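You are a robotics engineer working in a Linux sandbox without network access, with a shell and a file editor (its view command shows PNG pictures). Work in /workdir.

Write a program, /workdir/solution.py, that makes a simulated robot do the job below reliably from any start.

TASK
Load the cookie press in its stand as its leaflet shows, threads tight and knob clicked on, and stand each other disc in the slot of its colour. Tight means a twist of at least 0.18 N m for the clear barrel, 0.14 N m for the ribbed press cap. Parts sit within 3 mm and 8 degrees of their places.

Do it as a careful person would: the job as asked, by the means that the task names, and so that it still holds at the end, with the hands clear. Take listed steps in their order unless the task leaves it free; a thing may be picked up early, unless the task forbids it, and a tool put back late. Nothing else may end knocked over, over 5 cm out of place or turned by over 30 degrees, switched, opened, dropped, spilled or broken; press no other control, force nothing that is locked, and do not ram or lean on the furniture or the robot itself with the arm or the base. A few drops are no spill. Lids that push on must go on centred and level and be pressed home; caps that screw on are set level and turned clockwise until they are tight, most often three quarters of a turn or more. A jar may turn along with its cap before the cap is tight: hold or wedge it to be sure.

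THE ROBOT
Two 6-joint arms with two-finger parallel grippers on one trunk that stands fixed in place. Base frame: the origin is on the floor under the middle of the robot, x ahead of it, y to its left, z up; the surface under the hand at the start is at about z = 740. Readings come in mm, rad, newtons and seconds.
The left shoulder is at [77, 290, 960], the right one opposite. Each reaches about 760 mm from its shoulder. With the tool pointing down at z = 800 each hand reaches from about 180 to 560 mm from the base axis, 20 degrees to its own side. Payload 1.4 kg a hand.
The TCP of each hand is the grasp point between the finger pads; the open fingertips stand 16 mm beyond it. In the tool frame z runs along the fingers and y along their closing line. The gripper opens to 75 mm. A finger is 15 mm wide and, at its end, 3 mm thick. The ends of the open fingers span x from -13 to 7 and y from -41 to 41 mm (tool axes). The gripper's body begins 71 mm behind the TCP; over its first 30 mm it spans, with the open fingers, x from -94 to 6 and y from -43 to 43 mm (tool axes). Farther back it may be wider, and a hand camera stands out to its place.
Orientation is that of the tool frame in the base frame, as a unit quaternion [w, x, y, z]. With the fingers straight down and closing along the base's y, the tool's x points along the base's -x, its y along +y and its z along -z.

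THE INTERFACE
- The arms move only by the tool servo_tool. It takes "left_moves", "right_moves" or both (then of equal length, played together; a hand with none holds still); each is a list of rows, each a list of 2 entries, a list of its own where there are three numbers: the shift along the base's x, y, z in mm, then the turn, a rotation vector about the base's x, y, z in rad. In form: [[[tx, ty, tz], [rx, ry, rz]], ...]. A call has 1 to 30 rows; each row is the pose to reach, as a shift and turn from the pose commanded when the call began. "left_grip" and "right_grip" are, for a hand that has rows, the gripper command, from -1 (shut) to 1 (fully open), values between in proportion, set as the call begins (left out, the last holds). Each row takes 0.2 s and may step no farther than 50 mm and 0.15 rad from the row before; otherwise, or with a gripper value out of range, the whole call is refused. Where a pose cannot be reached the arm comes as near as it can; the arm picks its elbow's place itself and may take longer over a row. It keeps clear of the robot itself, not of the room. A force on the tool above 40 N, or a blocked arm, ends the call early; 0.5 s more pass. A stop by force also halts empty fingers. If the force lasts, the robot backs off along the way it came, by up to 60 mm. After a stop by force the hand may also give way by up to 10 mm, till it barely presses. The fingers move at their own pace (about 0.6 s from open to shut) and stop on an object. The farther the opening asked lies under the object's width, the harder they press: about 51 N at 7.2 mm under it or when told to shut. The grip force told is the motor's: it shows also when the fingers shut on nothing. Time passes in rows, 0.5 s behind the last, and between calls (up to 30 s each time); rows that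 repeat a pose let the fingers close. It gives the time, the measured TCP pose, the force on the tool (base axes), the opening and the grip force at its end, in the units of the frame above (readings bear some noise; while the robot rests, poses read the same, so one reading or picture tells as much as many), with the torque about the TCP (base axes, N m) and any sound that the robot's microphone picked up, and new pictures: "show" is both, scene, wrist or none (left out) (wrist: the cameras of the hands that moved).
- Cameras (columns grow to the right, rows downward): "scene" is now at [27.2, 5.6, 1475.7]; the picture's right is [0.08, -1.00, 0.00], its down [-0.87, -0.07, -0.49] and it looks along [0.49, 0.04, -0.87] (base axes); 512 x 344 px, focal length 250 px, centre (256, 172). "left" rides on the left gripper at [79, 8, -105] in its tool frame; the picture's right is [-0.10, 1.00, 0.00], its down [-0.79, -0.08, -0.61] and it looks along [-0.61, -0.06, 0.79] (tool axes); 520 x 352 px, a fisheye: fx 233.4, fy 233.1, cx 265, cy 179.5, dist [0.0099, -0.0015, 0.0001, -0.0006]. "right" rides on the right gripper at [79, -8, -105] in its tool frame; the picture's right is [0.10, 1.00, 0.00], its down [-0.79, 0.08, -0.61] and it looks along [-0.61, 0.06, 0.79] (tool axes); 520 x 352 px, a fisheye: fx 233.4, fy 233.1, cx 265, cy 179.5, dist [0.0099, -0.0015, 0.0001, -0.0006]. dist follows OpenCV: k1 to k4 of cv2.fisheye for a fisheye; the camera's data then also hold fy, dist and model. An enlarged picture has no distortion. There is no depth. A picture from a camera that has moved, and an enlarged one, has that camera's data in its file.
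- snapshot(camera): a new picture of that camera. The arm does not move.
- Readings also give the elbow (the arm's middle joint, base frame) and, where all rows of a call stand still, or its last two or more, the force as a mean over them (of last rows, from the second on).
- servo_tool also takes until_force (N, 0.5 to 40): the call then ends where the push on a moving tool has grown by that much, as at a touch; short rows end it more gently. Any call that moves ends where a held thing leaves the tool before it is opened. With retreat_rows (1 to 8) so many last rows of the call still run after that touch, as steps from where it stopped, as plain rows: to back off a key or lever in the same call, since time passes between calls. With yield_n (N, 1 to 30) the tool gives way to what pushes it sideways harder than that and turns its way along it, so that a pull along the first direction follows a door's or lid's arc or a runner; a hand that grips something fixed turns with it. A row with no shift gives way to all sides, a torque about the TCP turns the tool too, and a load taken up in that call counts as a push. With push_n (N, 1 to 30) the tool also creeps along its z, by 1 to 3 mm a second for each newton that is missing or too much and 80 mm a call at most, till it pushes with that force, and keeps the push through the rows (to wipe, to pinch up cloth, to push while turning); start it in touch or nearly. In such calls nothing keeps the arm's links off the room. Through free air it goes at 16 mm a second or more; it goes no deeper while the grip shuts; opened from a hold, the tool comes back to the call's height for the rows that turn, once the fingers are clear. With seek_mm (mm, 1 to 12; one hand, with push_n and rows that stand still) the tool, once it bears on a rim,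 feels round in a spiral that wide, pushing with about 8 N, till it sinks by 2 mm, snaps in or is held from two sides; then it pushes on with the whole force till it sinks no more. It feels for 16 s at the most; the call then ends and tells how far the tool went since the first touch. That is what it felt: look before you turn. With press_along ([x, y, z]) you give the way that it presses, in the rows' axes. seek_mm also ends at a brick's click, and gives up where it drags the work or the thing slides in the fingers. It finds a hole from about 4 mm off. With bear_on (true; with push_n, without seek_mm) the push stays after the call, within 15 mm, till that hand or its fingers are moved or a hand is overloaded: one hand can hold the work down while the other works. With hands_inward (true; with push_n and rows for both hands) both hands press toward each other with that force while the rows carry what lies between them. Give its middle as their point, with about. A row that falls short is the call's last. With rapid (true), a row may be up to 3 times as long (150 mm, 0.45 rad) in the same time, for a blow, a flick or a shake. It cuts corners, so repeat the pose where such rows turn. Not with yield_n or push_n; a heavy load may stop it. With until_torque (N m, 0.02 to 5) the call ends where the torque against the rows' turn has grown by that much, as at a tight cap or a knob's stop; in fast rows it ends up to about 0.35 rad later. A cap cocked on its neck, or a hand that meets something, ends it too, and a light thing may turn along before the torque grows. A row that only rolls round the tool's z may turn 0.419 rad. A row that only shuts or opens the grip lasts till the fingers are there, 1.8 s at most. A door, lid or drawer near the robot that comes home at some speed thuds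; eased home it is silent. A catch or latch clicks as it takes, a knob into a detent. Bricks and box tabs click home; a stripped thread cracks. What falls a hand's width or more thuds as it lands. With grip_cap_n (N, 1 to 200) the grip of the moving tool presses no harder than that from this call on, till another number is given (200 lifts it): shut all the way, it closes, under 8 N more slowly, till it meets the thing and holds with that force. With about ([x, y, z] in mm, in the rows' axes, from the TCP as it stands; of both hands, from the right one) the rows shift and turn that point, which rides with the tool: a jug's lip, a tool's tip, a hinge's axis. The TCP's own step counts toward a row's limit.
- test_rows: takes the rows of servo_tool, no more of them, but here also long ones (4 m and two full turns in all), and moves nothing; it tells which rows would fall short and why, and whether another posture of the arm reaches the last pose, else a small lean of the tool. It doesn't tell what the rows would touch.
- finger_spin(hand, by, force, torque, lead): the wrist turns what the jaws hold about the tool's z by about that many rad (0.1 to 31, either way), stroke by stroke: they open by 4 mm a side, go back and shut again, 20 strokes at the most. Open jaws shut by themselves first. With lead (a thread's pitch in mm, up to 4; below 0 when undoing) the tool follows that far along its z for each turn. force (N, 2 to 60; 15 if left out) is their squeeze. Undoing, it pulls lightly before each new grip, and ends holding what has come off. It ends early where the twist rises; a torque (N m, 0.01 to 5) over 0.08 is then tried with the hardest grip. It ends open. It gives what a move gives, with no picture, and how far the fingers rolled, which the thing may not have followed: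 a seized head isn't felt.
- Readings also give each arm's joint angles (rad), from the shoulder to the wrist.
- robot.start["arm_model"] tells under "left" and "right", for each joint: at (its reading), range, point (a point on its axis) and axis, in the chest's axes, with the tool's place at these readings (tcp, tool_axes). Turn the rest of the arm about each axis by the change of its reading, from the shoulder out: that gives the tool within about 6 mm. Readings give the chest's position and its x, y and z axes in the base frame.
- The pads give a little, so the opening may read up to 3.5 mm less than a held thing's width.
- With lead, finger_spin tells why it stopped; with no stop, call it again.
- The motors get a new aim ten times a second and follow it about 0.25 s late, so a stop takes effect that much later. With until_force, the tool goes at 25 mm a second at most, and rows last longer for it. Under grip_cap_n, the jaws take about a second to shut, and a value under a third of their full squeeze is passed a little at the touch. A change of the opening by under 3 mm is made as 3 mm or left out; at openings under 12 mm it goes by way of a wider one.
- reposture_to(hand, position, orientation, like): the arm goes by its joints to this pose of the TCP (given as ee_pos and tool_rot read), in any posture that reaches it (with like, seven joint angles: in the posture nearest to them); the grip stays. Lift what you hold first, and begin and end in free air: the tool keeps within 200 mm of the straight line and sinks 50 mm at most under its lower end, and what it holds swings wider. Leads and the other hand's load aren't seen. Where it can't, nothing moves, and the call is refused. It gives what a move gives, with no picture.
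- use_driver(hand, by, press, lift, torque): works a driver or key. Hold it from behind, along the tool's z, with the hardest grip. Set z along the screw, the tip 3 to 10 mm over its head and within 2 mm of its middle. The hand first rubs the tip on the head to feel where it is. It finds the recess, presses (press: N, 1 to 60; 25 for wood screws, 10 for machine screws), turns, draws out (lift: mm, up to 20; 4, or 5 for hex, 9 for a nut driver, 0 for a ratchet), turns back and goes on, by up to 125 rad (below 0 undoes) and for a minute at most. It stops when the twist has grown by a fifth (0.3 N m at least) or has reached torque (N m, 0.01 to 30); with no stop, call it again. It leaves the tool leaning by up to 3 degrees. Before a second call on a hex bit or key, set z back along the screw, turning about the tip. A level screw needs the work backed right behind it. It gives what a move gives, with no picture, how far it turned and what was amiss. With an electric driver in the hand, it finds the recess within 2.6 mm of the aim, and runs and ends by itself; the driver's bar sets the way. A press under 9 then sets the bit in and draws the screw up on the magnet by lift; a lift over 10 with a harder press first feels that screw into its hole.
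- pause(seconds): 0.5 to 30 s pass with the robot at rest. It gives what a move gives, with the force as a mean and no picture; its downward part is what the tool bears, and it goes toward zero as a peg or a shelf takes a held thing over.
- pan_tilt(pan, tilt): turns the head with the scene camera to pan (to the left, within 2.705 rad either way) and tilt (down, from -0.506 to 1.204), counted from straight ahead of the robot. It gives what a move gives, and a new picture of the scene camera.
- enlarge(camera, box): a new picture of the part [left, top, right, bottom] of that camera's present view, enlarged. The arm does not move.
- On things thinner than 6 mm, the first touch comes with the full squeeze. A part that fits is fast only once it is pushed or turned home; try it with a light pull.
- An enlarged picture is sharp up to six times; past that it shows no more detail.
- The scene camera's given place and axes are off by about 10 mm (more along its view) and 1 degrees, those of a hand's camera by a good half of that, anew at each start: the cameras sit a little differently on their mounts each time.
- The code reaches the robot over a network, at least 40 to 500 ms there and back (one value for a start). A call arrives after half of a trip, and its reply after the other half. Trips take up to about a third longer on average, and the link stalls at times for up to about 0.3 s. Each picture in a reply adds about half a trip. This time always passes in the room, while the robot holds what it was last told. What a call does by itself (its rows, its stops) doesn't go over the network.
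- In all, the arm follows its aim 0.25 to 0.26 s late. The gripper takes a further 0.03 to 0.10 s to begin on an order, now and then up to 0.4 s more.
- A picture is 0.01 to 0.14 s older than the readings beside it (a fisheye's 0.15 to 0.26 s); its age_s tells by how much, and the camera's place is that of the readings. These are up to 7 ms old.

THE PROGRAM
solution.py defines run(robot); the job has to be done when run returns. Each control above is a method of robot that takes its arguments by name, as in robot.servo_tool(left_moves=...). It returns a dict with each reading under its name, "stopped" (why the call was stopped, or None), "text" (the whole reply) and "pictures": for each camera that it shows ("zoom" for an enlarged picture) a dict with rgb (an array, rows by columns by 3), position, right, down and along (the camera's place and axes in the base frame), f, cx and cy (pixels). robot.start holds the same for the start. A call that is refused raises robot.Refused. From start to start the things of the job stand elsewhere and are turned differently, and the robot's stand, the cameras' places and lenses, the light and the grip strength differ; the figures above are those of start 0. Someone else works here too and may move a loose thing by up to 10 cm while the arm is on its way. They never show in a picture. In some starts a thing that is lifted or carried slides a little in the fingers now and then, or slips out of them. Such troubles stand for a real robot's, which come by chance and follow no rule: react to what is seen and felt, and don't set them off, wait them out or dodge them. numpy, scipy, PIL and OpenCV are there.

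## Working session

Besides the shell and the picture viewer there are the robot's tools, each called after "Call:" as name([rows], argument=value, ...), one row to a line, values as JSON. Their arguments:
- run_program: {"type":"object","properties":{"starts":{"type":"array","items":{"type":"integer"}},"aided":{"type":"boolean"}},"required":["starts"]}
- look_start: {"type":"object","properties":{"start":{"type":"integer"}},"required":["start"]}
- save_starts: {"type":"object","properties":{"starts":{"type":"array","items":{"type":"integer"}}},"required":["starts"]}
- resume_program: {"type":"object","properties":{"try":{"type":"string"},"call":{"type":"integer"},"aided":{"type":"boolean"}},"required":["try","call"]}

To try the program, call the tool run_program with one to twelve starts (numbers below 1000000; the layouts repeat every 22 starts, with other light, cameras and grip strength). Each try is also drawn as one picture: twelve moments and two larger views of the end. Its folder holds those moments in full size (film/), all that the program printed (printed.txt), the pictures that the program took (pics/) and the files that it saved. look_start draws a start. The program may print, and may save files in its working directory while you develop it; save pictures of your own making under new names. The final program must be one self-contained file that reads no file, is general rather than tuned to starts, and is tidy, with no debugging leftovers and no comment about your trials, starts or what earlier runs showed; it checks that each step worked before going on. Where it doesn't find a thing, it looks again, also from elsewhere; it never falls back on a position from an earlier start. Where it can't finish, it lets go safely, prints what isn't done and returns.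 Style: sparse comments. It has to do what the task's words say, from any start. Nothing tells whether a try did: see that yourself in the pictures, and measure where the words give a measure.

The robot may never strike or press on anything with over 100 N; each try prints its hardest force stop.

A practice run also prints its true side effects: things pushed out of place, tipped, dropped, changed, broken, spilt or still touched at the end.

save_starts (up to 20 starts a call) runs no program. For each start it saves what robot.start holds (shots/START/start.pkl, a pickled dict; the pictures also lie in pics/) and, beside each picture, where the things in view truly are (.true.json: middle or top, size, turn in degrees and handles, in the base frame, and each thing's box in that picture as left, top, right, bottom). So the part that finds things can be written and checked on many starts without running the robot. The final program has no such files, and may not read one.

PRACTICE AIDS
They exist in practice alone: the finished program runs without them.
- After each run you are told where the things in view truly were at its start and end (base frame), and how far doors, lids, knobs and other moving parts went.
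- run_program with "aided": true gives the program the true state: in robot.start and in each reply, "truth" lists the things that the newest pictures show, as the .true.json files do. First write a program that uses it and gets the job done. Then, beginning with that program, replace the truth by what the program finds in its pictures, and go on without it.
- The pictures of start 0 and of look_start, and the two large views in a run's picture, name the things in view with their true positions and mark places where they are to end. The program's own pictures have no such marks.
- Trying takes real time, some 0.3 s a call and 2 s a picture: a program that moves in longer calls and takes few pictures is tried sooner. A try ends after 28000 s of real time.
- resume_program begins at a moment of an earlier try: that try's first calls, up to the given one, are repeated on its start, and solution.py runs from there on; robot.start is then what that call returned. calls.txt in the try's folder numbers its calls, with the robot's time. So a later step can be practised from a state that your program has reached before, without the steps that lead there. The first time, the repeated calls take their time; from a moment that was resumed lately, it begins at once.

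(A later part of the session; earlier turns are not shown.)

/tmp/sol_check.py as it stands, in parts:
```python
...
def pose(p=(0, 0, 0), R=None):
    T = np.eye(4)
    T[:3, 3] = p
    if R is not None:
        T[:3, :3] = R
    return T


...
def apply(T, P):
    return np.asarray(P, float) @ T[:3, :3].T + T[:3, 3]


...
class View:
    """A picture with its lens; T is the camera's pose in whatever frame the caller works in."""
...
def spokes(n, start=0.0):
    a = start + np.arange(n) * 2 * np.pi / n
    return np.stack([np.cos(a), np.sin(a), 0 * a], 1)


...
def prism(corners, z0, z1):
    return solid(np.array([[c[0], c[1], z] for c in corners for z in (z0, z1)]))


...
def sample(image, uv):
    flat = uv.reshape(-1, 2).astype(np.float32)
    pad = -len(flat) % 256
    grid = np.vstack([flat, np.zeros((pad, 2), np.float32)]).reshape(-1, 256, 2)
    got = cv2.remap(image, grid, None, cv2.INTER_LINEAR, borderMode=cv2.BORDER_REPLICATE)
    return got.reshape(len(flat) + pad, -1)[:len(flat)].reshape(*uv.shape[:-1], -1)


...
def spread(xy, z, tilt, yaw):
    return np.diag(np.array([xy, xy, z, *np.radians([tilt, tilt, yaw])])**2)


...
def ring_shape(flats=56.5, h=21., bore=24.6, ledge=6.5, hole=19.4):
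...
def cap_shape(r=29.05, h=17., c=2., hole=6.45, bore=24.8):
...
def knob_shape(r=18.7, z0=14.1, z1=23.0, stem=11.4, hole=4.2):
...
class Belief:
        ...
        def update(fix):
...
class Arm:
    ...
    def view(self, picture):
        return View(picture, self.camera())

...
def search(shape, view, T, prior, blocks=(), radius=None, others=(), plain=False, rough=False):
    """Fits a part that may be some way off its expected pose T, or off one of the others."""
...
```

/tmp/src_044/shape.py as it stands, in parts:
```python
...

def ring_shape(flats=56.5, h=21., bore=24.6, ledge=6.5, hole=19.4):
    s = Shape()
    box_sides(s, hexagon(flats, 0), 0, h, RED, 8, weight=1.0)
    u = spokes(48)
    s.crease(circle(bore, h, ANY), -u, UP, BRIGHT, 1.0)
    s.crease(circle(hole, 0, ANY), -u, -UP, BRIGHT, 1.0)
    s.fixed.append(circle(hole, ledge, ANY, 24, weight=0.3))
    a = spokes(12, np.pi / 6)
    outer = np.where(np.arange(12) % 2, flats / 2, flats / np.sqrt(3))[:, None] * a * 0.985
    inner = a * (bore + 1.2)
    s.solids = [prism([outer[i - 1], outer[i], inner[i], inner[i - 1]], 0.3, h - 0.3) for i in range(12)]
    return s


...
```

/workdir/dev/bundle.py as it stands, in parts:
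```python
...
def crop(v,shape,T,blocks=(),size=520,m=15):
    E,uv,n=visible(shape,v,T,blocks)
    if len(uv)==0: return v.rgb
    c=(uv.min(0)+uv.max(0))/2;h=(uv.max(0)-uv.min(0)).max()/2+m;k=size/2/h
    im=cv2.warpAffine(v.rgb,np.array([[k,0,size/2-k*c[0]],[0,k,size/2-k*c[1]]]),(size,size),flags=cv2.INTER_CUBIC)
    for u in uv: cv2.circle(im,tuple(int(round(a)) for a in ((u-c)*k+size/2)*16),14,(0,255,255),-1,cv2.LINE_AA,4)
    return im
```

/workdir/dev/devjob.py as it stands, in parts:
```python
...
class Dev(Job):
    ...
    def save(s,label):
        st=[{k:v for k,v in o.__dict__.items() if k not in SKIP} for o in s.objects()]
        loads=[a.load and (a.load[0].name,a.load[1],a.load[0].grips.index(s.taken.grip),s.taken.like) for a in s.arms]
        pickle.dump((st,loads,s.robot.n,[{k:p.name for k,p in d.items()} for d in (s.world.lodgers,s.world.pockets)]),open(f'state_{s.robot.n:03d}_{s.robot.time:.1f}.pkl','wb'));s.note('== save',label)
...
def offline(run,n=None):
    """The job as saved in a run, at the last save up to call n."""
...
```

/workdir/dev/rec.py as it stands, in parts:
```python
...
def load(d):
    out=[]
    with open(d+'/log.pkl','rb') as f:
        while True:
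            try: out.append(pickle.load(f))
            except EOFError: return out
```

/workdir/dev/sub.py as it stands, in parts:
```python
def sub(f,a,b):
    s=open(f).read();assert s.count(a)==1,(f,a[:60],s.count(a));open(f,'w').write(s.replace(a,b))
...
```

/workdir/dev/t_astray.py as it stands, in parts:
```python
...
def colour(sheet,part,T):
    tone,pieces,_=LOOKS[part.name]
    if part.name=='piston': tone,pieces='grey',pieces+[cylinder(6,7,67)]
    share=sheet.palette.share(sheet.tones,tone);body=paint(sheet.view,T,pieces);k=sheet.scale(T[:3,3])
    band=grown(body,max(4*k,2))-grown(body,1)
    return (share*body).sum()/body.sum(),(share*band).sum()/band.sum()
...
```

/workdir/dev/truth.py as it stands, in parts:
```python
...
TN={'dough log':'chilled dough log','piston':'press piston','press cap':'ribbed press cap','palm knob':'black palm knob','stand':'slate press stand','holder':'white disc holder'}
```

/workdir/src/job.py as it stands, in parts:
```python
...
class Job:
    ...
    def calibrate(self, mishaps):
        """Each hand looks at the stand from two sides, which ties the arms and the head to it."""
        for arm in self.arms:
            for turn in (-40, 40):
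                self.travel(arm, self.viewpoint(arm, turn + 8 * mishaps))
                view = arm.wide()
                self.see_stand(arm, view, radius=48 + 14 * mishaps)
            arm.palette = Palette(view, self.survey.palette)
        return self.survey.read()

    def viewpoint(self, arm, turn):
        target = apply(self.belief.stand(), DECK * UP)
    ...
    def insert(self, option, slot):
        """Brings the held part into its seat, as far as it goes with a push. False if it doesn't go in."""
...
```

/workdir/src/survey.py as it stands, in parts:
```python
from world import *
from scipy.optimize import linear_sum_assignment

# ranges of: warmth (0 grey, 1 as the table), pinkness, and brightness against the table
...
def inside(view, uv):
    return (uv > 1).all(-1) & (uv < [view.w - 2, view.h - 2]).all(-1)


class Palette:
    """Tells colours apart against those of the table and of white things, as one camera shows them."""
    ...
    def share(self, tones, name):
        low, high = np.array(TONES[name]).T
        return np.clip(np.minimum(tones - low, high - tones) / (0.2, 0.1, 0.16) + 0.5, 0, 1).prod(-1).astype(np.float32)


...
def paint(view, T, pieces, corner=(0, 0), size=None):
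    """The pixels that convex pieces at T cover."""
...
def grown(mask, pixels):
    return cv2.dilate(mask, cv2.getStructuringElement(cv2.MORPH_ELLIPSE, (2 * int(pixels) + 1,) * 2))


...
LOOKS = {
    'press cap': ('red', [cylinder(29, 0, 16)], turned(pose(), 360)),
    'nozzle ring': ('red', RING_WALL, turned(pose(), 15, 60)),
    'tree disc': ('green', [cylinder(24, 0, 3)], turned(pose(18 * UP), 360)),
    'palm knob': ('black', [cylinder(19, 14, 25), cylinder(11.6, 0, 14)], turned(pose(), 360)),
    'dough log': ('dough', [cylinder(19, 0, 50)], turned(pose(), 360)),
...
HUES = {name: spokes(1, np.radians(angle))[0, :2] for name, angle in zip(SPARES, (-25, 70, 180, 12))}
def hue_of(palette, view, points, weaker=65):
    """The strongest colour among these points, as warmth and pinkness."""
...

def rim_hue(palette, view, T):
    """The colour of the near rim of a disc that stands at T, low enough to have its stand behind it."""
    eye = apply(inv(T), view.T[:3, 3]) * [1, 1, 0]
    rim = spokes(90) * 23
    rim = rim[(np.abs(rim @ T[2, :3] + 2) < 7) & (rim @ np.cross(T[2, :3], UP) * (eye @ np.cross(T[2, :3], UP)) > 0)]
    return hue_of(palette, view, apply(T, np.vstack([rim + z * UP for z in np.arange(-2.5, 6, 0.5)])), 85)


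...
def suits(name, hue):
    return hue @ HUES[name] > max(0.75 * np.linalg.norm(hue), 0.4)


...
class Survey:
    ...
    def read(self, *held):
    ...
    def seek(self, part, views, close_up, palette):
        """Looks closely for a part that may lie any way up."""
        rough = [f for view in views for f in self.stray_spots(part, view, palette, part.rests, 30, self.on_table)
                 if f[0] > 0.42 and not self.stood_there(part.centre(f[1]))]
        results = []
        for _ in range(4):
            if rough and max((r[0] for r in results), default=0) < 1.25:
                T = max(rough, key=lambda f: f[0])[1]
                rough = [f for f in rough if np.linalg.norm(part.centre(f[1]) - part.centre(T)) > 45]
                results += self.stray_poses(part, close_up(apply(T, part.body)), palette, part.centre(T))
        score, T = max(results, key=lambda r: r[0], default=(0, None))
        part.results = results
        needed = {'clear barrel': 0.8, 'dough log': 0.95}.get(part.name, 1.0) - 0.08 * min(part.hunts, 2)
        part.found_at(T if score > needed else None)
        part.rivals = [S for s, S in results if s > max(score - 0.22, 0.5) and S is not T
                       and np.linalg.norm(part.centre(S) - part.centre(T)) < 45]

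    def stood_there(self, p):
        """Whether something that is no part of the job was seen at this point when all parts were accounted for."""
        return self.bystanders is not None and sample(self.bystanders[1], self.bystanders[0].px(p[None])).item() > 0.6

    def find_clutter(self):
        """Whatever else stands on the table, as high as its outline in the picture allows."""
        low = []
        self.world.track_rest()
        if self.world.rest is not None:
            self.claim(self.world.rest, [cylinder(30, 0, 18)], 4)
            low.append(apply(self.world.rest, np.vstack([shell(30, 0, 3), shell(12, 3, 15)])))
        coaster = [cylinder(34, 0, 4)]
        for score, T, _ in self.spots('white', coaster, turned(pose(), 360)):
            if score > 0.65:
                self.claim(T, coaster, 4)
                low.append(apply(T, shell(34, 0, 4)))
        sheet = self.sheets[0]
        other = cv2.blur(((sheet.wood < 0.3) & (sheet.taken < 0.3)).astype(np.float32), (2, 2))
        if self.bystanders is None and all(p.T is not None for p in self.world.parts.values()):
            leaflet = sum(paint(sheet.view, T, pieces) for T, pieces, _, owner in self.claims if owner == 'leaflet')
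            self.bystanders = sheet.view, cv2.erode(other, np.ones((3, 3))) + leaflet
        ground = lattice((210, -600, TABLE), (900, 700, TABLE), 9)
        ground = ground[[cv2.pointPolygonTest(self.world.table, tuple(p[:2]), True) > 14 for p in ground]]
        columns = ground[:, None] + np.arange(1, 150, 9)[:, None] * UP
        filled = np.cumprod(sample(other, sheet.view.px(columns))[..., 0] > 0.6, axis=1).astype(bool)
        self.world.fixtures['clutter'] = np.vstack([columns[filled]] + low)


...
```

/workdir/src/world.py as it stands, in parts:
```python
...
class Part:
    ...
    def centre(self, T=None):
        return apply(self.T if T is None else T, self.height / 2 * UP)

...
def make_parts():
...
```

View /tmp/a.png

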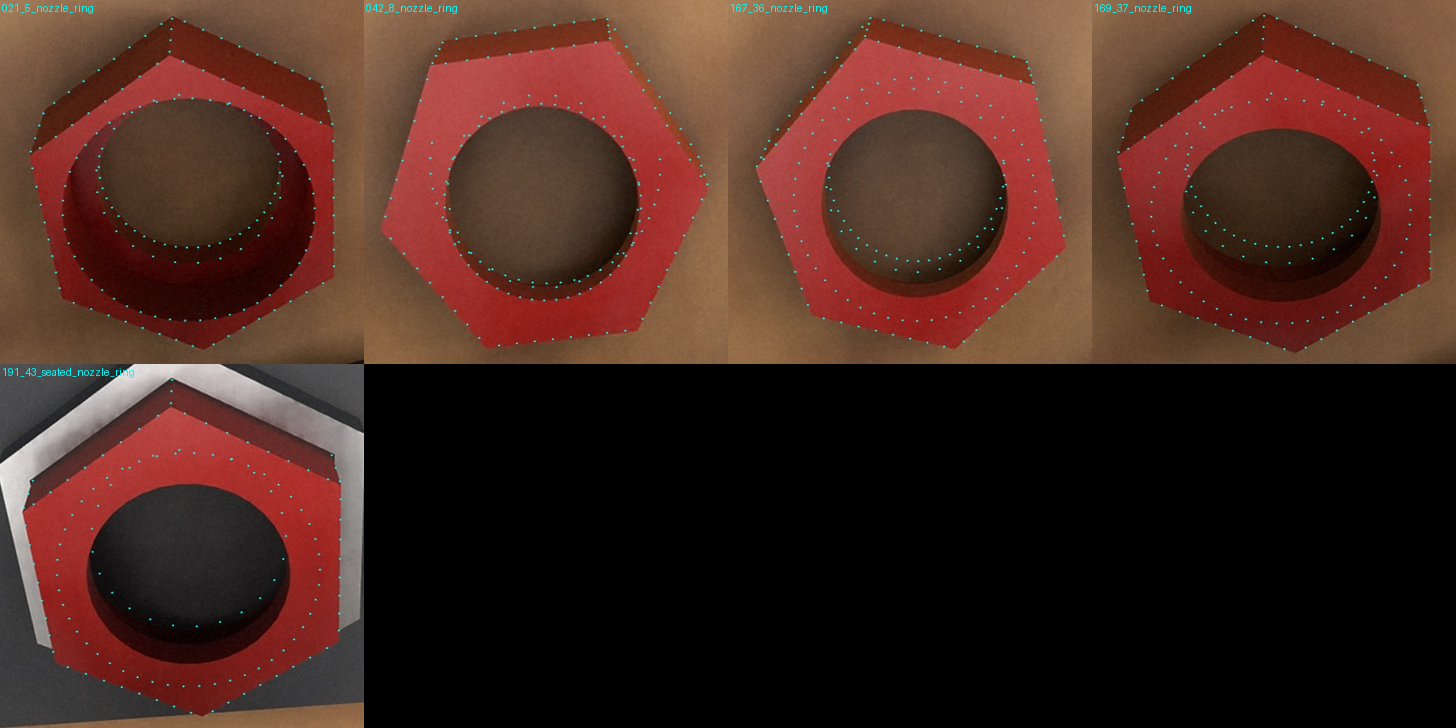

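```bash
cd /workdir && . dev/env; python3 - <<'E'
import sys;sys.path.insert(0,'dev')
from sub import sub
sub('src/shape.py',"""    s.solids = [prism([outer[i - 1], outer[i], inner[i], inner[i - 1]], 0.3, h - 0.3) for i in range(12)]
""","""    s.solids = [prism([outer[i - 1], outer[i], inner[i], inner[i - 1]], 0.3, h - 0.3) for i in range(12)]
    s.solids += [prism([a * u for a in (hole + 2, bore + 3) for u in spokes(8)[[i - 1, i]]], 0.3, ledge - 0.3) for i in range(8)]
""")
E
grep -n "def prism" -A4 src/*.py; grep -n "def hidden" -A14 src/*.py; cat > /tmp/q19.py <<'E'
from devjob import *
def fits(d):
    f=open(d+'/fits.pkl','rb')
    try:
        while 1: yield pickle.load(f)
    except EOFError: pass
def V(vd):
    v=View.__new__(View);v.__dict__.update(vd);v.blurred={};return v
if __name__=='__main__':
    P=make_parts()['nozzle ring']
    for d in ['049_start238','049_start233','048_start222','049_start232']:
        for n,name,vd,T,was,blocks,x in fits('runs/'+d):
            if 'nozzle ring' in name and (d[-3:]=='238' and n in(21,42,45,63,65,73,167,169,191) or d[-3:]!='238'):
                v=V(vd);t=time.time();r=[search(P.shape,v,S,spread(3,2,1,3),blocks) for S in (T,T@P.flip)]
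                print(d[-3:],n,name[:4],'%.2f'%x['support'],'t%d'%np.degrees(np.arccos(T[2,2].clip(-1,1))),['%.2f/%d'%(f.support,f.count) for f in r],'%.1fs'%(time.time()-t))
    d='runs/049_start234';st=pickle.load(open(sorted(glob.glob(d+'/state_*'))[-1],'rb'))[0]
    for n,name,vd,T,was,blocks,x in fits(d):
        if name=='seated heart disc':
            v=V(vd);print(n,rim_hue(st[4]['palette'],v,was));Image.fromarray(v.rgb).save('/tmp/a.png')
E
python3 /tmp/q19.py
```

```text
src/fit.py:66:def prism(corners, z0, z1):
src/fit.py-67-    return solid(np.array([[c[0], c[1], z] for c in corners for z in (z0, z1)]))
src/fit.py-68-
src/fit.py-69-
src/fit.py-70-def drum(r, z0, z1):
src/fit.py:78:def hidden(P, eye, solids):
src/fit.py-79-    out = np.zeros(len(P), bool)
src/fit.py-80-    for s in solids:
src/fit.py-81-        a = s[:, :3] @ eye + s[:, 3]
src/fit.py-82-        b = (P - eye) @ s[:, :3].T
src/fit.py-83-        t = -a / np.where(np.abs(b) < 1e-9, 1e-9, b)
src/fit.py-84-        enter = np.where(b < 0, t, 0).max(1)
src/fit.py-85-        leave = np.where(b >= 0, t, 1).min(1)
src/fit.py-86-        out |= np.maximum(enter, 0) < np.minimum(leave, 1)
src/fit.py-87-    return out
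src/fit.py-88-
src/fit.py-89-
src/fit.py-90-def in_picture(view, T, E, blocks):
src/fit.py-91-    """The edges of a part at T that the view can see, with their pixels and pixel normals."""
src/fit.py-92-    eye = view.T[:3, 3]
238 21 nozz 0.80 t0 ['0.80/140', '0.59/92'] 0.2s
238 42 nozz 0.47 t179 ['0.50/79', '0.45/80'] 0.2s
238 45 nozz 0.74 t179 ['0.74/107', '0.63/86'] 0.2s
238 63 nozz 0.77 t90 ['0.71/88', '0.62/77'] 0.2s
238 65 nozz 0.71 t89 ['0.70/95', '0.58/52'] 0.1s
238 73 held 0.67 t0 ['0.67/87', '0.57/74'] 0.2s
238 167 nozz 0.47 t0 ['0.48/85', '0.49/77'] 0.2s
238 169 nozz 0.49 t0 ['0.49/85', '0.57/89'] 0.2s
238 191 seat 0.45 t0 ['0.45/57', '0.48/58'] 0.2s
233 21 nozz 0.78 t0 ['0.79/137', '0.54/84'] 0.2s
233 38 nozz 0.69 t0 ['0.68/128', '0.55/93'] 0.2s
233 40 nozz 0.76 t0 ['0.75/130', '0.53/82'] 0.2s
233 47 held 0.76 t0 ['0.77/121', '0.50/71'] 0.2s
233 49 held 0.77 t1 ['0.77/121', '0.53/75'] 0.2s
233 56 seat 0.69 t0 ['0.70/109', '0.54/65'] 0.2s
222 20 nozz 0.97 t0 ['0.97/144', '0.54/79'] 0.2s
222 45 nozz 0.90 t0 ['0.90/150', '0.52/83'] 0.2s
222 48 nozz 0.95 t0 ['0.95/141', '0.51/75'] 0.2s
222 55 held 0.97 t0 ['0.97/111', '0.52/63'] 0.2s
222 57 held 0.95 t0 ['0.94/108', '0.53/64'] 0.2s
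222 66 seat 0.94 t0 ['0.95/109', '0.47/55'] 0.2s
232 21 nozz 0.84 t0 ['0.84/135', '0.54/83'] 0.2s
232 30 held 0.91 t0 ['0.88/120', '0.47/63'] 0.2s
232 32 held 0.98 t0 ['0.97/133', '0.50/67'] 0.2s
232 44 seat 0.80 t0 ['0.81/113', '0.51/60'] 0.2s
470 [ 1.25  0.22]
```

View /tmp/a.png

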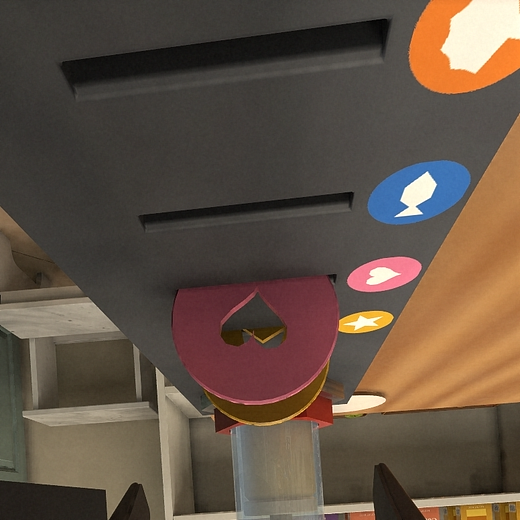

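```bash
cd /workdir && . dev/env; python3 - <<'E'
import sys;sys.path.insert(0,'dev')
from sub import sub
sub('src/survey.py','''def rim_hue(palette, view, T):
    """The colour of the near rim of a disc that stands at T, low enough to have its stand behind it."""
    eye = apply(inv(T), view.T[:3, 3]) * [1, 1, 0]
    rim = spokes(90) * 23
''','''def rim_hue(palette, view, T):
    """The colour of a disc that stands at T: atop its face or, seen edge on, at its near rim with the stand behind it."""
    eye, rim = apply(inv(T), view.T[:3, 3]), spokes(90) * 23
    if abs(eye[2]) > 0.45 * np.linalg.norm(eye):
        return hue_of(palette, view, apply(T, 0.86 * rim[rim @ T[2, :3] > 15] + 1.5 * UP), 30)
''')
E
cat > /tmp/q20.py <<'E'
import sys;sys.path.insert(0,'/tmp')
from q19 import *
P=make_parts()['nozzle ring'];R=[]
for d,ns in (('049_start238',(21,42,45,167,169,191)),('048_start222',(20,45,66)),('049_start233',(21,56))):
    for n,name,vd,T,was,blocks,x in fits('runs/'+d):
        if 'nozzle ring' in name and n in ns: R.append((V(vd),T@P.flip if n>100 else T,blocks))
for hole in (19.4,20,20.5,21,21.5):
    s=ring_shape(hole=hole);print(hole,' '.join('%.2f'%search(s,v,T,spread(3,2,1,3),b).support for v,T,b in R))
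o=[]
for d in sorted(glob.glob('runs/04[289]_*')):
    st=pickle.load(open(sorted(glob.glob(d+'/state_*'))[-1],'rb'))[0]
    for n,name,vd,T,was,blocks,x in fits(d):
        if name[7:] in HUES and name.startswith('seated'):
            v=V(vd);e=apply(inv(was),v.T[:3,3]);h=rim_hue(st[4 if str(x['arm']['side'])=='left' else 5]['palette'],v,was)
            if abs(e[2])>0.45*np.linalg.norm(e) or not suits(name[7:],h): o.append('%s:%d %s %.2f %.2f %s %d'%(d[-3:],n,name[7:10],x['support'],abs(e[2])/np.linalg.norm(e),h.round(1),suits(name[7:],h)))
print('; '.join(o))
E
python3 /tmp/q20.py
```

```text
19.4 0.80 0.50 0.74 0.49 0.57 0.48 0.97 0.90 0.95 0.79 0.70
20 0.75 0.53 0.58 0.51 0.58 0.44 0.86 0.79 0.90 0.73 0.71
20.5 0.75 0.53 0.54 0.52 0.59 0.42 0.83 0.77 0.86 0.74 0.71
21 0.76 0.53 0.53 0.51 0.62 0.47 0.84 0.78 0.87 0.74 0.72
21.5 0.75 0.54 0.51 0.51 0.59 0.42 0.84 0.78 0.87 0.75 0.72
221:462 sta 0.71 0.89 [ 2.9 -1.2] 1; 224:184 she 0.87 0.87 [ 3.2 -0.4] 1; 226:324 hea 0.55 0.02 [-0.1  0.1] 0; 226:395 hea 0.41 0.59 [ 0.8  1.8] 1; 227:364 sta 0.17 0.03 [-0.3 -0. ] 0; 230:444 she 0.32 0.03 [-0.2 -0. ] 0; 232:416 she 0.19 0.10 [-0.2  0. ] 0; 232:464 she 0.73 0.93 [ 3.  -0.1] 1; 234:470 hea 0.85 0.93 [ 0.4  1.6] 1; 240:146 fis 0.68 0.93 [-1.8 -0. ] 1; 242:209 she 0.87 0.93 [ 2.2  0.1] 1
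```

```bash
cd /workdir && . dev/env; sed -n 1,64p src/fit.py; sed -n 1,30p src/shape.py; cat > /tmp/q21.py <<'E'
import sys;sys.path.insert(0,'/tmp')
from q19 import *
P=make_parts()['nozzle ring'];ims=[]
for n,name,vd,T,was,blocks,x in fits('runs/049_start238'):
    if 'nozzle ring' in name and n in (42,169,191):
        v=V(vd);f=search(P.shape,v,T@P.flip if n>100 else T,spread(3,2,1,3),blocks);ims.append(Image.fromarray(crop(v,P.shape,f.T,blocks)).resize((440,440)))
W=Image.new('RGB',(1320,440))
for i,im in enumerate(ims): W.paste(im,(440*i,0))
W.save('/tmp/a.png')
E
python3 /tmp/q21.py
```

```text
from cam import *
from scipy.spatial import ConvexHull, cKDTree

# colour directions in which the inner side of an edge stands out
BRIGHT = np.array([1, 1, 1]) / 1.7
DARK = -BRIGHT
RED = np.array([1, -2, 1]) / 2.0
GREEN = -RED
WARM = np.array([1, 0, -1]) / 1.2
COOL = -WARM
ANY = np.zeros(3)


def edge(P, along, out, colour, weight=1.0):
    """Rows of: point, tangent, outward direction, colour direction, weight."""
    P = np.atleast_2d(P)
    return np.hstack([P] + [np.broadcast_to(np.asarray(a, float), (len(P), k))
                            for a, k in ((along, 3), (out, 3), (colour, 3), (weight, 1))])


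def line(a, b, out, colour, n=8, weight=1.0):
    a, b = np.asarray(a, float), np.asarray(b, float)
    t = np.linspace(0.08, 0.92, n)[:, None]
    return edge(a + t * (b - a), (b - a) / np.linalg.norm(b - a), out, colour, weight)


def outline(corners, colour, n=8, weight=1.0):
    c = np.asarray(corners, float)
    return np.vstack([line(a, b, np.cross(b - a, UP) / np.linalg.norm(b - a), colour, n, weight)
                      for a, b in zip(c, np.roll(c, -1, 0))])


def spokes(n, start=0.0):
    a = start + np.arange(n) * 2 * np.pi / n
    return np.stack([np.cos(a), np.sin(a), 0 * a], 1)


def circle(r, z, colour, n=48, at=(0, 0), weight=1.0):
    u = spokes(n)
    return edge(r * u + [*at, z], np.cross(UP, u), u, colour, weight)


def hexagon(flats, z, at=(0, 0)):
    return spokes(6, np.pi / 6) * flats / np.sqrt(3) + [*at, z]


def flanks(r, z0, z1, eye, colour, n):
    """The two outlines of an upright cylinder as seen from eye."""
    d = max(np.hypot(*eye[:2]), r * 1.001)
    rows = []
    for s in (-1, 1):
        u = spokes(1, np.arctan2(eye[1], eye[0]) + s * np.arccos(r / d))[0]
        rows.append(line(r * u + z0 * UP, r * u + z1 * UP, u, colour, n))
    return np.vstack(rows)


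def moved(T, E):
    R = T[:3, :3]
    return np.hstack([apply(T, E[:, :3]), E[:, 3:6] @ R.T, E[:, 6:9] @ R.T, E[:, 9:]])


def solid(points):
    return np.unique(ConvexHull(points).equations.round(5), axis=0)

from fit import *

BLUE = np.array([-0.3, 0, 1.2])
OLIVE = np.array([-1.4, 2.2, -0.8])


class Shape:
    """Edges and hiding solids of a part, about its upright z axis with the origin in its foot."""

    def __init__(self):
        self.fixed, self.creases, self.walls, self.solids = [], [], [], []

    def crease(self, E, n1, n2, inner=BRIGHT, weight=0.6):
        """An edge between two faces: an outline where only one is seen, a fold where both are."""
        faces = [np.broadcast_to(np.asarray(n, float), (len(E), 3)) for n in (n1, n2)]
        self.creases.append((E, *faces, inner, weight))

    def rim(self, r, z, colour, side=(1, 0), top=(0, 1), inner=BRIGHT, weight=0.6, n=48):
        u = spokes(n)
        self.crease(circle(r, z, colour, n), u * side[0] + UP * side[1], u * top[0] + UP * top[1], inner, weight)

    def edges(self, eye):
        rows = list(self.fixed) + [flanks(r, z0, z1, eye, c, n) for r, z0, z1, c, n in self.walls]
        for E, n1, n2, inner, weight in self.creases:
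            E = E.copy()
            a, b = (((eye - E[:, :3]) * n).sum(1) > 0 for n in (n1, n2))
            E[a != b, 6:9] = (n1 + n2)[a != b]
            E[a & b, 6:9] = (n1 - n2)[a & b]
            E[a & b, 9:12] = inner
            E[:, 12] *= np.where(a & b, weight, a | b)
```

View /tmp/a.png

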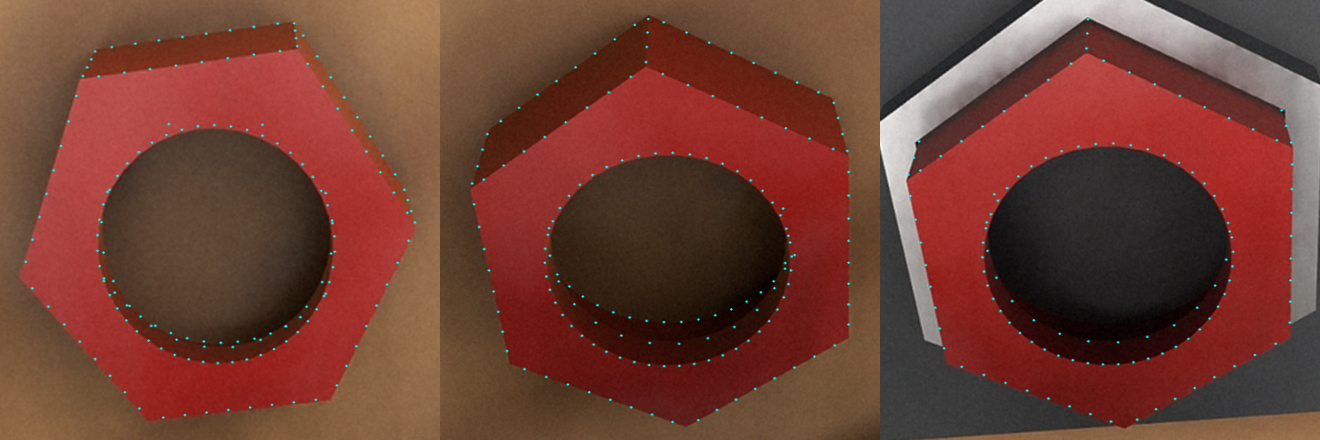

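```bash
cd /workdir && . dev/env; sed -i 's/(19.4,20,20.5,21,21.5)/(18.4,18.7,19.0,19.2)/; /^o=\[\]/,$d' /tmp/q20.py; python3 /tmp/q20.py; grep -n "def ring_shape" -B3 -A3 src/shape.py | head -3; grep -n "def cap_shape" -A16 src/shape.py;  grep -n "def knob_shape" -A18 src/shape.py
```

```text
18.4 0.71 0.56 0.87 0.53 0.60 0.45 0.83 0.78 0.85 0.73 0.69
18.7 0.80 0.63 0.94 0.59 0.66 0.60 0.89 0.84 0.85 0.82 0.82
19.0 0.93 0.90 0.94 0.88 0.93 0.88 0.91 0.90 0.88 0.93 0.94
19.2 0.94 0.66 0.78 0.71 0.80 0.63 0.95 0.91 0.95 0.92 0.88
53-            shape.crease(line(a + z0 * UP, a + z1 * UP, normals[i], colour, 4), normals[i], normals[i - 1], ANY, 0.3)
54-
55-
81:def cap_shape(r=29.05, h=17., c=2., hole=6.45, bore=24.8):
82-    s = Shape()
83-    s.rim(r - c, h, RED, (1, 1), inner=ANY, weight=0.4)
84-    s.rim(r, h - c, RED, (1, 0), (1, 1))
85-    s.rim(r, 0, RED, (1, 0), (0, -1), ANY)
86-    s.crease(circle(bore, 0, ANY), -spokes(48), -UP, ANY, 1.0)
87-    s.walls.append((r, 0, h - c, RED, 4))
88-    s.fixed.append(circle(hole, h, -RED, 16))
89-    s.solids = [drum(r - 2.5, 0.3, h - 0.5)]
90-    return s
91-
92-
93-def knob_shape(r=18.7, z0=14.1, z1=23.0, stem=11.4, hole=4.2):
94-    s = Shape()
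95-    s.rim(r, z1, DARK, (1, 0), (0.45, 1), weight=0.7)
96-    s.rim(r, z0, DARK, (1, 0), (0, -1), ANY)
97-    s.rim(stem, 0, DARK, (1, 0), (0, -1), ANY, n=32)
93:def knob_shape(r=18.7, z0=14.1, z1=23.0, stem=11.4, hole=4.2):
94-    s = Shape()
95-    s.rim(r, z1, DARK, (1, 0), (0.45, 1), weight=0.7)
96-    s.rim(r, z0, DARK, (1, 0), (0, -1), ANY)
97-    s.rim(stem, 0, DARK, (1, 0), (0, -1), ANY, n=32)
98-    s.crease(circle(hole, 0, ANY, 16), -spokes(16), -UP, ANY, 1.0)
99-    s.walls += [(r, z0, z1, DARK, 4), (stem, 0, z0, DARK, 5)]
100-    s.solids = [drum(r - 0.4, z0 + 0.3, z1 - 0.3), drum(stem - 0.5, 0.3, z0)]
101-    return s
102-
103-
104-def dough_shape(r=19.5, h=50., c=2.5):
105-    s = Shape()
106-    s.rim(r - c, h, OLIVE, (1, 1), weight=0.7)
107-    s.rim(r, h - c, OLIVE, (1, 0), (1, 1), weight=0.2)
108-    s.rim(r, c, OLIVE, (1, 0), (1, -1), weight=0)
109-    s.rim(r - c, 0, OLIVE, (1, -1), (0, -1), ANY)
110-    s.walls.append((r, c, h - c, OLIVE, 14))
111-    return s
```

```bash
cd /workdir && . dev/env; sed -i 's/ledge=6.5, hole=19.4/ledge=6.5, hole=19.05/' src/shape.py; cat > /tmp/q22.py <<'E'
import sys;sys.path.insert(0,'/tmp')
from q19 import *
from rec import load
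from truth import TN
PP=make_parts();o=[];keep=[]
for d in sorted(glob.glob('runs/0[34][0-9]_*')):
    if not os.path.exists(d+'/fits.pkl') or not os.path.exists(d+'/notes.txt'): continue
    t=open(d+'/notes.txt').read()
    if not('drop press cap' in t or 'drop palm knob' in t or 'drop piston' in t): continue
    try: log=load(d)
    except Exception: continue
    if log[0][2]['time_s']: continue
    for n,name,vd,T,was,blocks,x in fits(d):
        if name in('press cap','palm knob','piston'):
            tr=[a for a in log[n][2].get('truth',[]) if a['name']==TN.get(name,name)]
            tilt=np.degrees(np.arccos(T[2,2].clip(-1,1)))
            if tr and (tr[0]['tilt']>10 or tilt>10):
                o.append('%s:%d %s %d/%d %.2f'%(d[5:8]+d[14:],n,name[-3:],tr[0]['tilt'],tilt,x['support']))
                if tr[0]['tilt']>150: keep.append((name,V(vd),T,blocks))
print('; '.join(o));pickle.dump(keep,open('/tmp/flipped.pkl','wb'))
E
python3 /tmp/q22.py
```

```text
03773:199 ton 103/103 0.54; 03773:210 ton 103/103 0.54; 03773:221 ton 103/101 0.50; 03773:232 ton 103/103 0.54; 03773:243 ton 103/103 0.58; 03775:371 ton 80/81 0.48; 03775:373 ton 80/79 0.76; 03775:396 ton 80/80 0.54; 03775:398 ton 80/79 0.82; 03775:420 ton 81/137 0.17; 03775:431 ton 81/103 0.29; 03775:442 ton 81/137 0.15; 03788:286 ton 104/102 0.51; 03788:288 ton 104/102 0.48; 03788:303 ton 102/103 0.77; 03788:305 ton 102/102 0.62; 03788:421 nob 0/130 0.23; 03788:439 nob 0/129 0.11; 03793:267 nob 180/0 0.95; 03793:269 nob 180/0 0.77; 03793:319 nob 61/179 0.28; 03793:330 nob 61/179 0.28; 03793:341 nob 61/179 0.29; 03793:352 nob 61/179 0.31; 03793:354 nob 61/179 0.18; 03795:355 ton 85/46 0.46; 041113:249 ton 103/101 0.63; 041113:251 ton 103/100 0.48; 041113:265 ton 103/102 0.52; 041113:267 ton 103/102 0.55; 041117:242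 cap 28/27 0.83; 041117:244 cap 28/27 0.91; 041120:212 ton 103/103 0.82; 041120:214 ton 103/103 0.48; 041120:228 ton 102/103 0.77; 041120:230 ton 102/103 0.36; 044135:279 cap 180/179 0.65; 044135:281 cap 180/179 0.59; 044135:297 cap 90/89 0.78; 044135:299 cap 90/89 0.88; 044139:337 nob 0/90 0.30; 044139:386 nob 0/63 0.25; 044139:408 nob 0/179 0.29; 044141:358 cap 180/179 0.62; 044141:360 cap 180/179 0.65; 044141:374 cap 90/90 0.74; 044141:376 cap 90/90 0.70; 048223:306 nob 180/179 0.64; 048223:309 nob 180/179 0.64; 048223:327 nob 90/89 0.65; 048223:329 nob 90/89 0.74; 048228:269 ton 103/103 0.72; 048228:271 ton 103/103 0.55; 048229:352 nob 0/62 0.00; 048229:363 nob 3/22 0.00; 048231:258 cap 34/33 0.90; 048231:260 cap 34/34 0.88; 049235:256 ton 103/104 0.71; 049235:259 ton 103/103 0.65
```

```bash
cd /workdir && . dev/env; cat > /tmp/q23.py <<'E'
import sys;sys.path.insert(0,'/tmp')
from q19 import *
PP=make_parts();ims=[]
for name,v,T,blocks in pickle.load(open('/tmp/flipped.pkl','rb')):
    P=PP[name];T=T if T[2,2]<0 else T@P.flip
    r=[search(P.shape,v,S,spread(4,1,1,3),blocks) for S in (T,T@P.flip)]
    print(name,['%.2f/%d'%(f.support,f.count) for f in r]);ims.append(Image.fromarray(crop(v,P.shape,r[0].T,blocks)).resize((330,330)))
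W=Image.new('RGB',(1320,330))
for i,im in enumerate(ims[1::2]): W.paste(im,(330*i,0))
W.save('/tmp/a.png')
E
python3 /tmp/q23.py
```

```text
palm knob ['0.33/44', '0.95/72']
palm knob ['0.44/55', '0.79/69']
press cap ['0.66/80', '0.49/67']
press cap ['0.60/81', '0.54/64']
press cap ['0.60/75', '0.41/58']
press cap ['0.66/90', '0.52/61']
palm knob ['0.64/86', '0.42/32']
palm knob ['0.64/81', '0.32/28']
```

View /tmp/a.png

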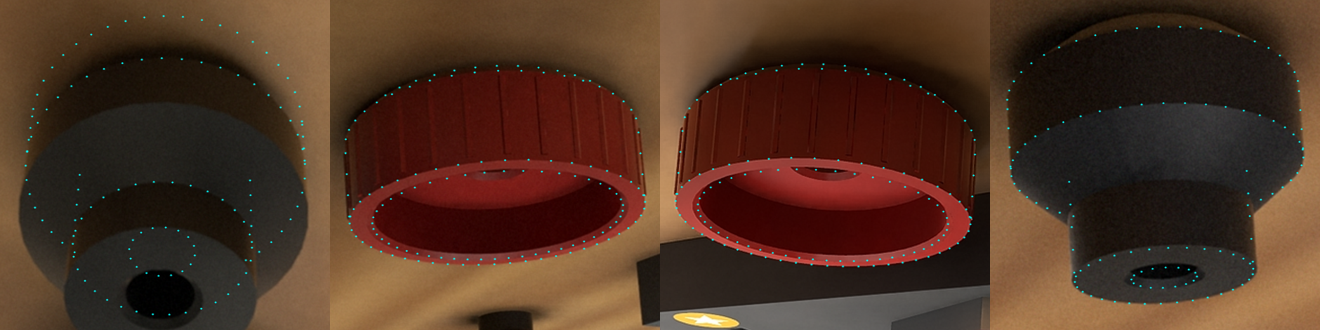

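```bash
cd /workdir && . dev/env; cat > /tmp/q24.py <<'E'
import sys;sys.path.insert(0,'/tmp')
from q19 import *
PP=make_parts();K=pickle.load(open('/tmp/flipped.pkl','rb'))[2:]
def run(name,s): return ' '.join('%.2f'%search(s,v,T,spread(4,1,1,3),b).support for n,v,T,b in K if n==name)
for b in (22.8,23.2,23.6,23.9,24.2,24.5,24.8): print('cap',b,run('press cap',cap_shape(bore=b)))
for b in (3.6,3.9,4.2,4.5): print('knob',b,run('palm knob',knob_shape(hole=b)))
for b in (11.0,11.2,11.6): print('stem',b,run('palm knob',knob_shape(stem=b)))
E
python3 /tmp/q24.py
```

```text
cap 22.8 0.62 0.60 0.55 0.65
cap 23.2 0.57 0.59 0.55 0.62
cap 23.6 0.57 0.60 0.64 0.62
cap 23.9 0.69 0.64 0.64 0.62
cap 24.2 0.74 0.60 0.62 0.62
cap 24.5 0.66 0.59 0.48 0.62
cap 24.8 0.66 0.60 0.60 0.66
knob 3.6 0.67 0.63
knob 3.9 0.65 0.64
knob 4.2 0.64 0.64
knob 4.5 0.65 0.65
stem 11.0 0.57 0.64
stem 11.2 0.57 0.63
stem 11.6 0.71 0.66
```

```bash
cd /workdir && . dev/env; sed -i 's/hole=6.45, bore=24.8/hole=6.45, bore=24.2/' src/shape.py; df -h /workdir | tail -1; python3 - <<'E'
import sys;sys.path.insert(0,'dev')
from sub import sub
sub('src/survey.py','''    def stood_there(self, p):
        """Whether something that is no part of the job was seen at this point when all parts were accounted for."""
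        return self.bystanders is not None and sample(self.bystanders[1], self.bystanders[0].px(p[None])).item() > 0.6
''','''    def note_bystanders(self, other):
        """With all parts accounted for, marks what might later be mistaken for each: bulky things, and cords of its colour."""
        wide = self.sheets[0]
        leaflet = sum(paint(wide.view, T, pieces) for T, pieces, _, owner in self.claims if owner == 'leaflet')
        masks = {name: cv2.erode(other, np.ones((3, 3))) + leaflet > 0.6 for name in LOOKS}
        for sheet, name in product(self.sheets[1:], ('tree disc', *HUES)):
            alike = self.palette.share(sheet.tones, LOOKS[name][0]) * (1 - sheet.taken)
            uv = wide.view.px(sheet.view.hit(np.argwhere(grown(alike, 2) > 0.5)[:, ::-1], TABLE)).round().astype(int)
            masks[name][tuple(uv[inside(wide.view, uv)].T[::-1])] = True
        self.bystanders = wide.view, masks

    def stood_there(self, part, T):
        view, masks = self.bystanders
        return sample(masks[part.name].astype(np.float32), view.px(part.centre(T)[None])).item() > 0.5
''')
sub('src/survey.py',"""            leaflet = sum(paint(sheet.view, T, pieces) for T, pieces, _, owner in self.claims if owner == 'leaflet')
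            self.bystanders = sheet.view, cv2.erode(other, np.ones((3, 3))) + leaflet
""","""            self.note_bystanders(other)
""")
sub('src/survey.py',"if f[0] > 0.42 and not self.stood_there(part.centre(f[1]))]","if f[0] > 0.42 and not (self.bystanders and self.stood_there(part, f[1]))]")
sub('src/survey.py',"from world import *\n","from world import *\nfrom itertools import product\n")
sub('src/job.py',"""            arm.palette = Palette(view, self.survey.palette)
        return self.survey.read()
""","""            arm.palette = Palette(view, self.survey.palette)
        self.survey.bystanders = None
        return self.survey.read()
""")
E
cat > /tmp/q25.py <<'E'
from devjob import *
ims=[]
for run in ('049_start234','049_start237'):
    j,log=offline(run,18);S=j.survey;S.bystanders=None;S.read();v,m=S.bystanders
    im=v.rgb.copy();im[m['palm knob']]=(0,0,0)
    for name,c in (('tree disc',(0,255,0)),('star disc',(255,255,0)),('heart disc',(255,0,255)),('fish disc',(0,200,255)),('shell disc',(255,0,0))): im[m[name]&~m['palm knob']]=c
    ims.append(cv2.resize(im[40:260],None,fx=1.5,fy=1.5,interpolation=0))
    if run[-3:]=='234':
        p=j.world.parts['heart disc'];print([S.stood_there(p,pose([435+a,436+b,762])) for a,b in ((0,0),(0,5),(0,-5))])
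Image.fromarray(np.hstack(ims)).save('/tmp/a.png')
E
python3 /tmp/q25.py
```

```text
/dev/vda        252G   43G   39G  53% /
[True, True, True]
```

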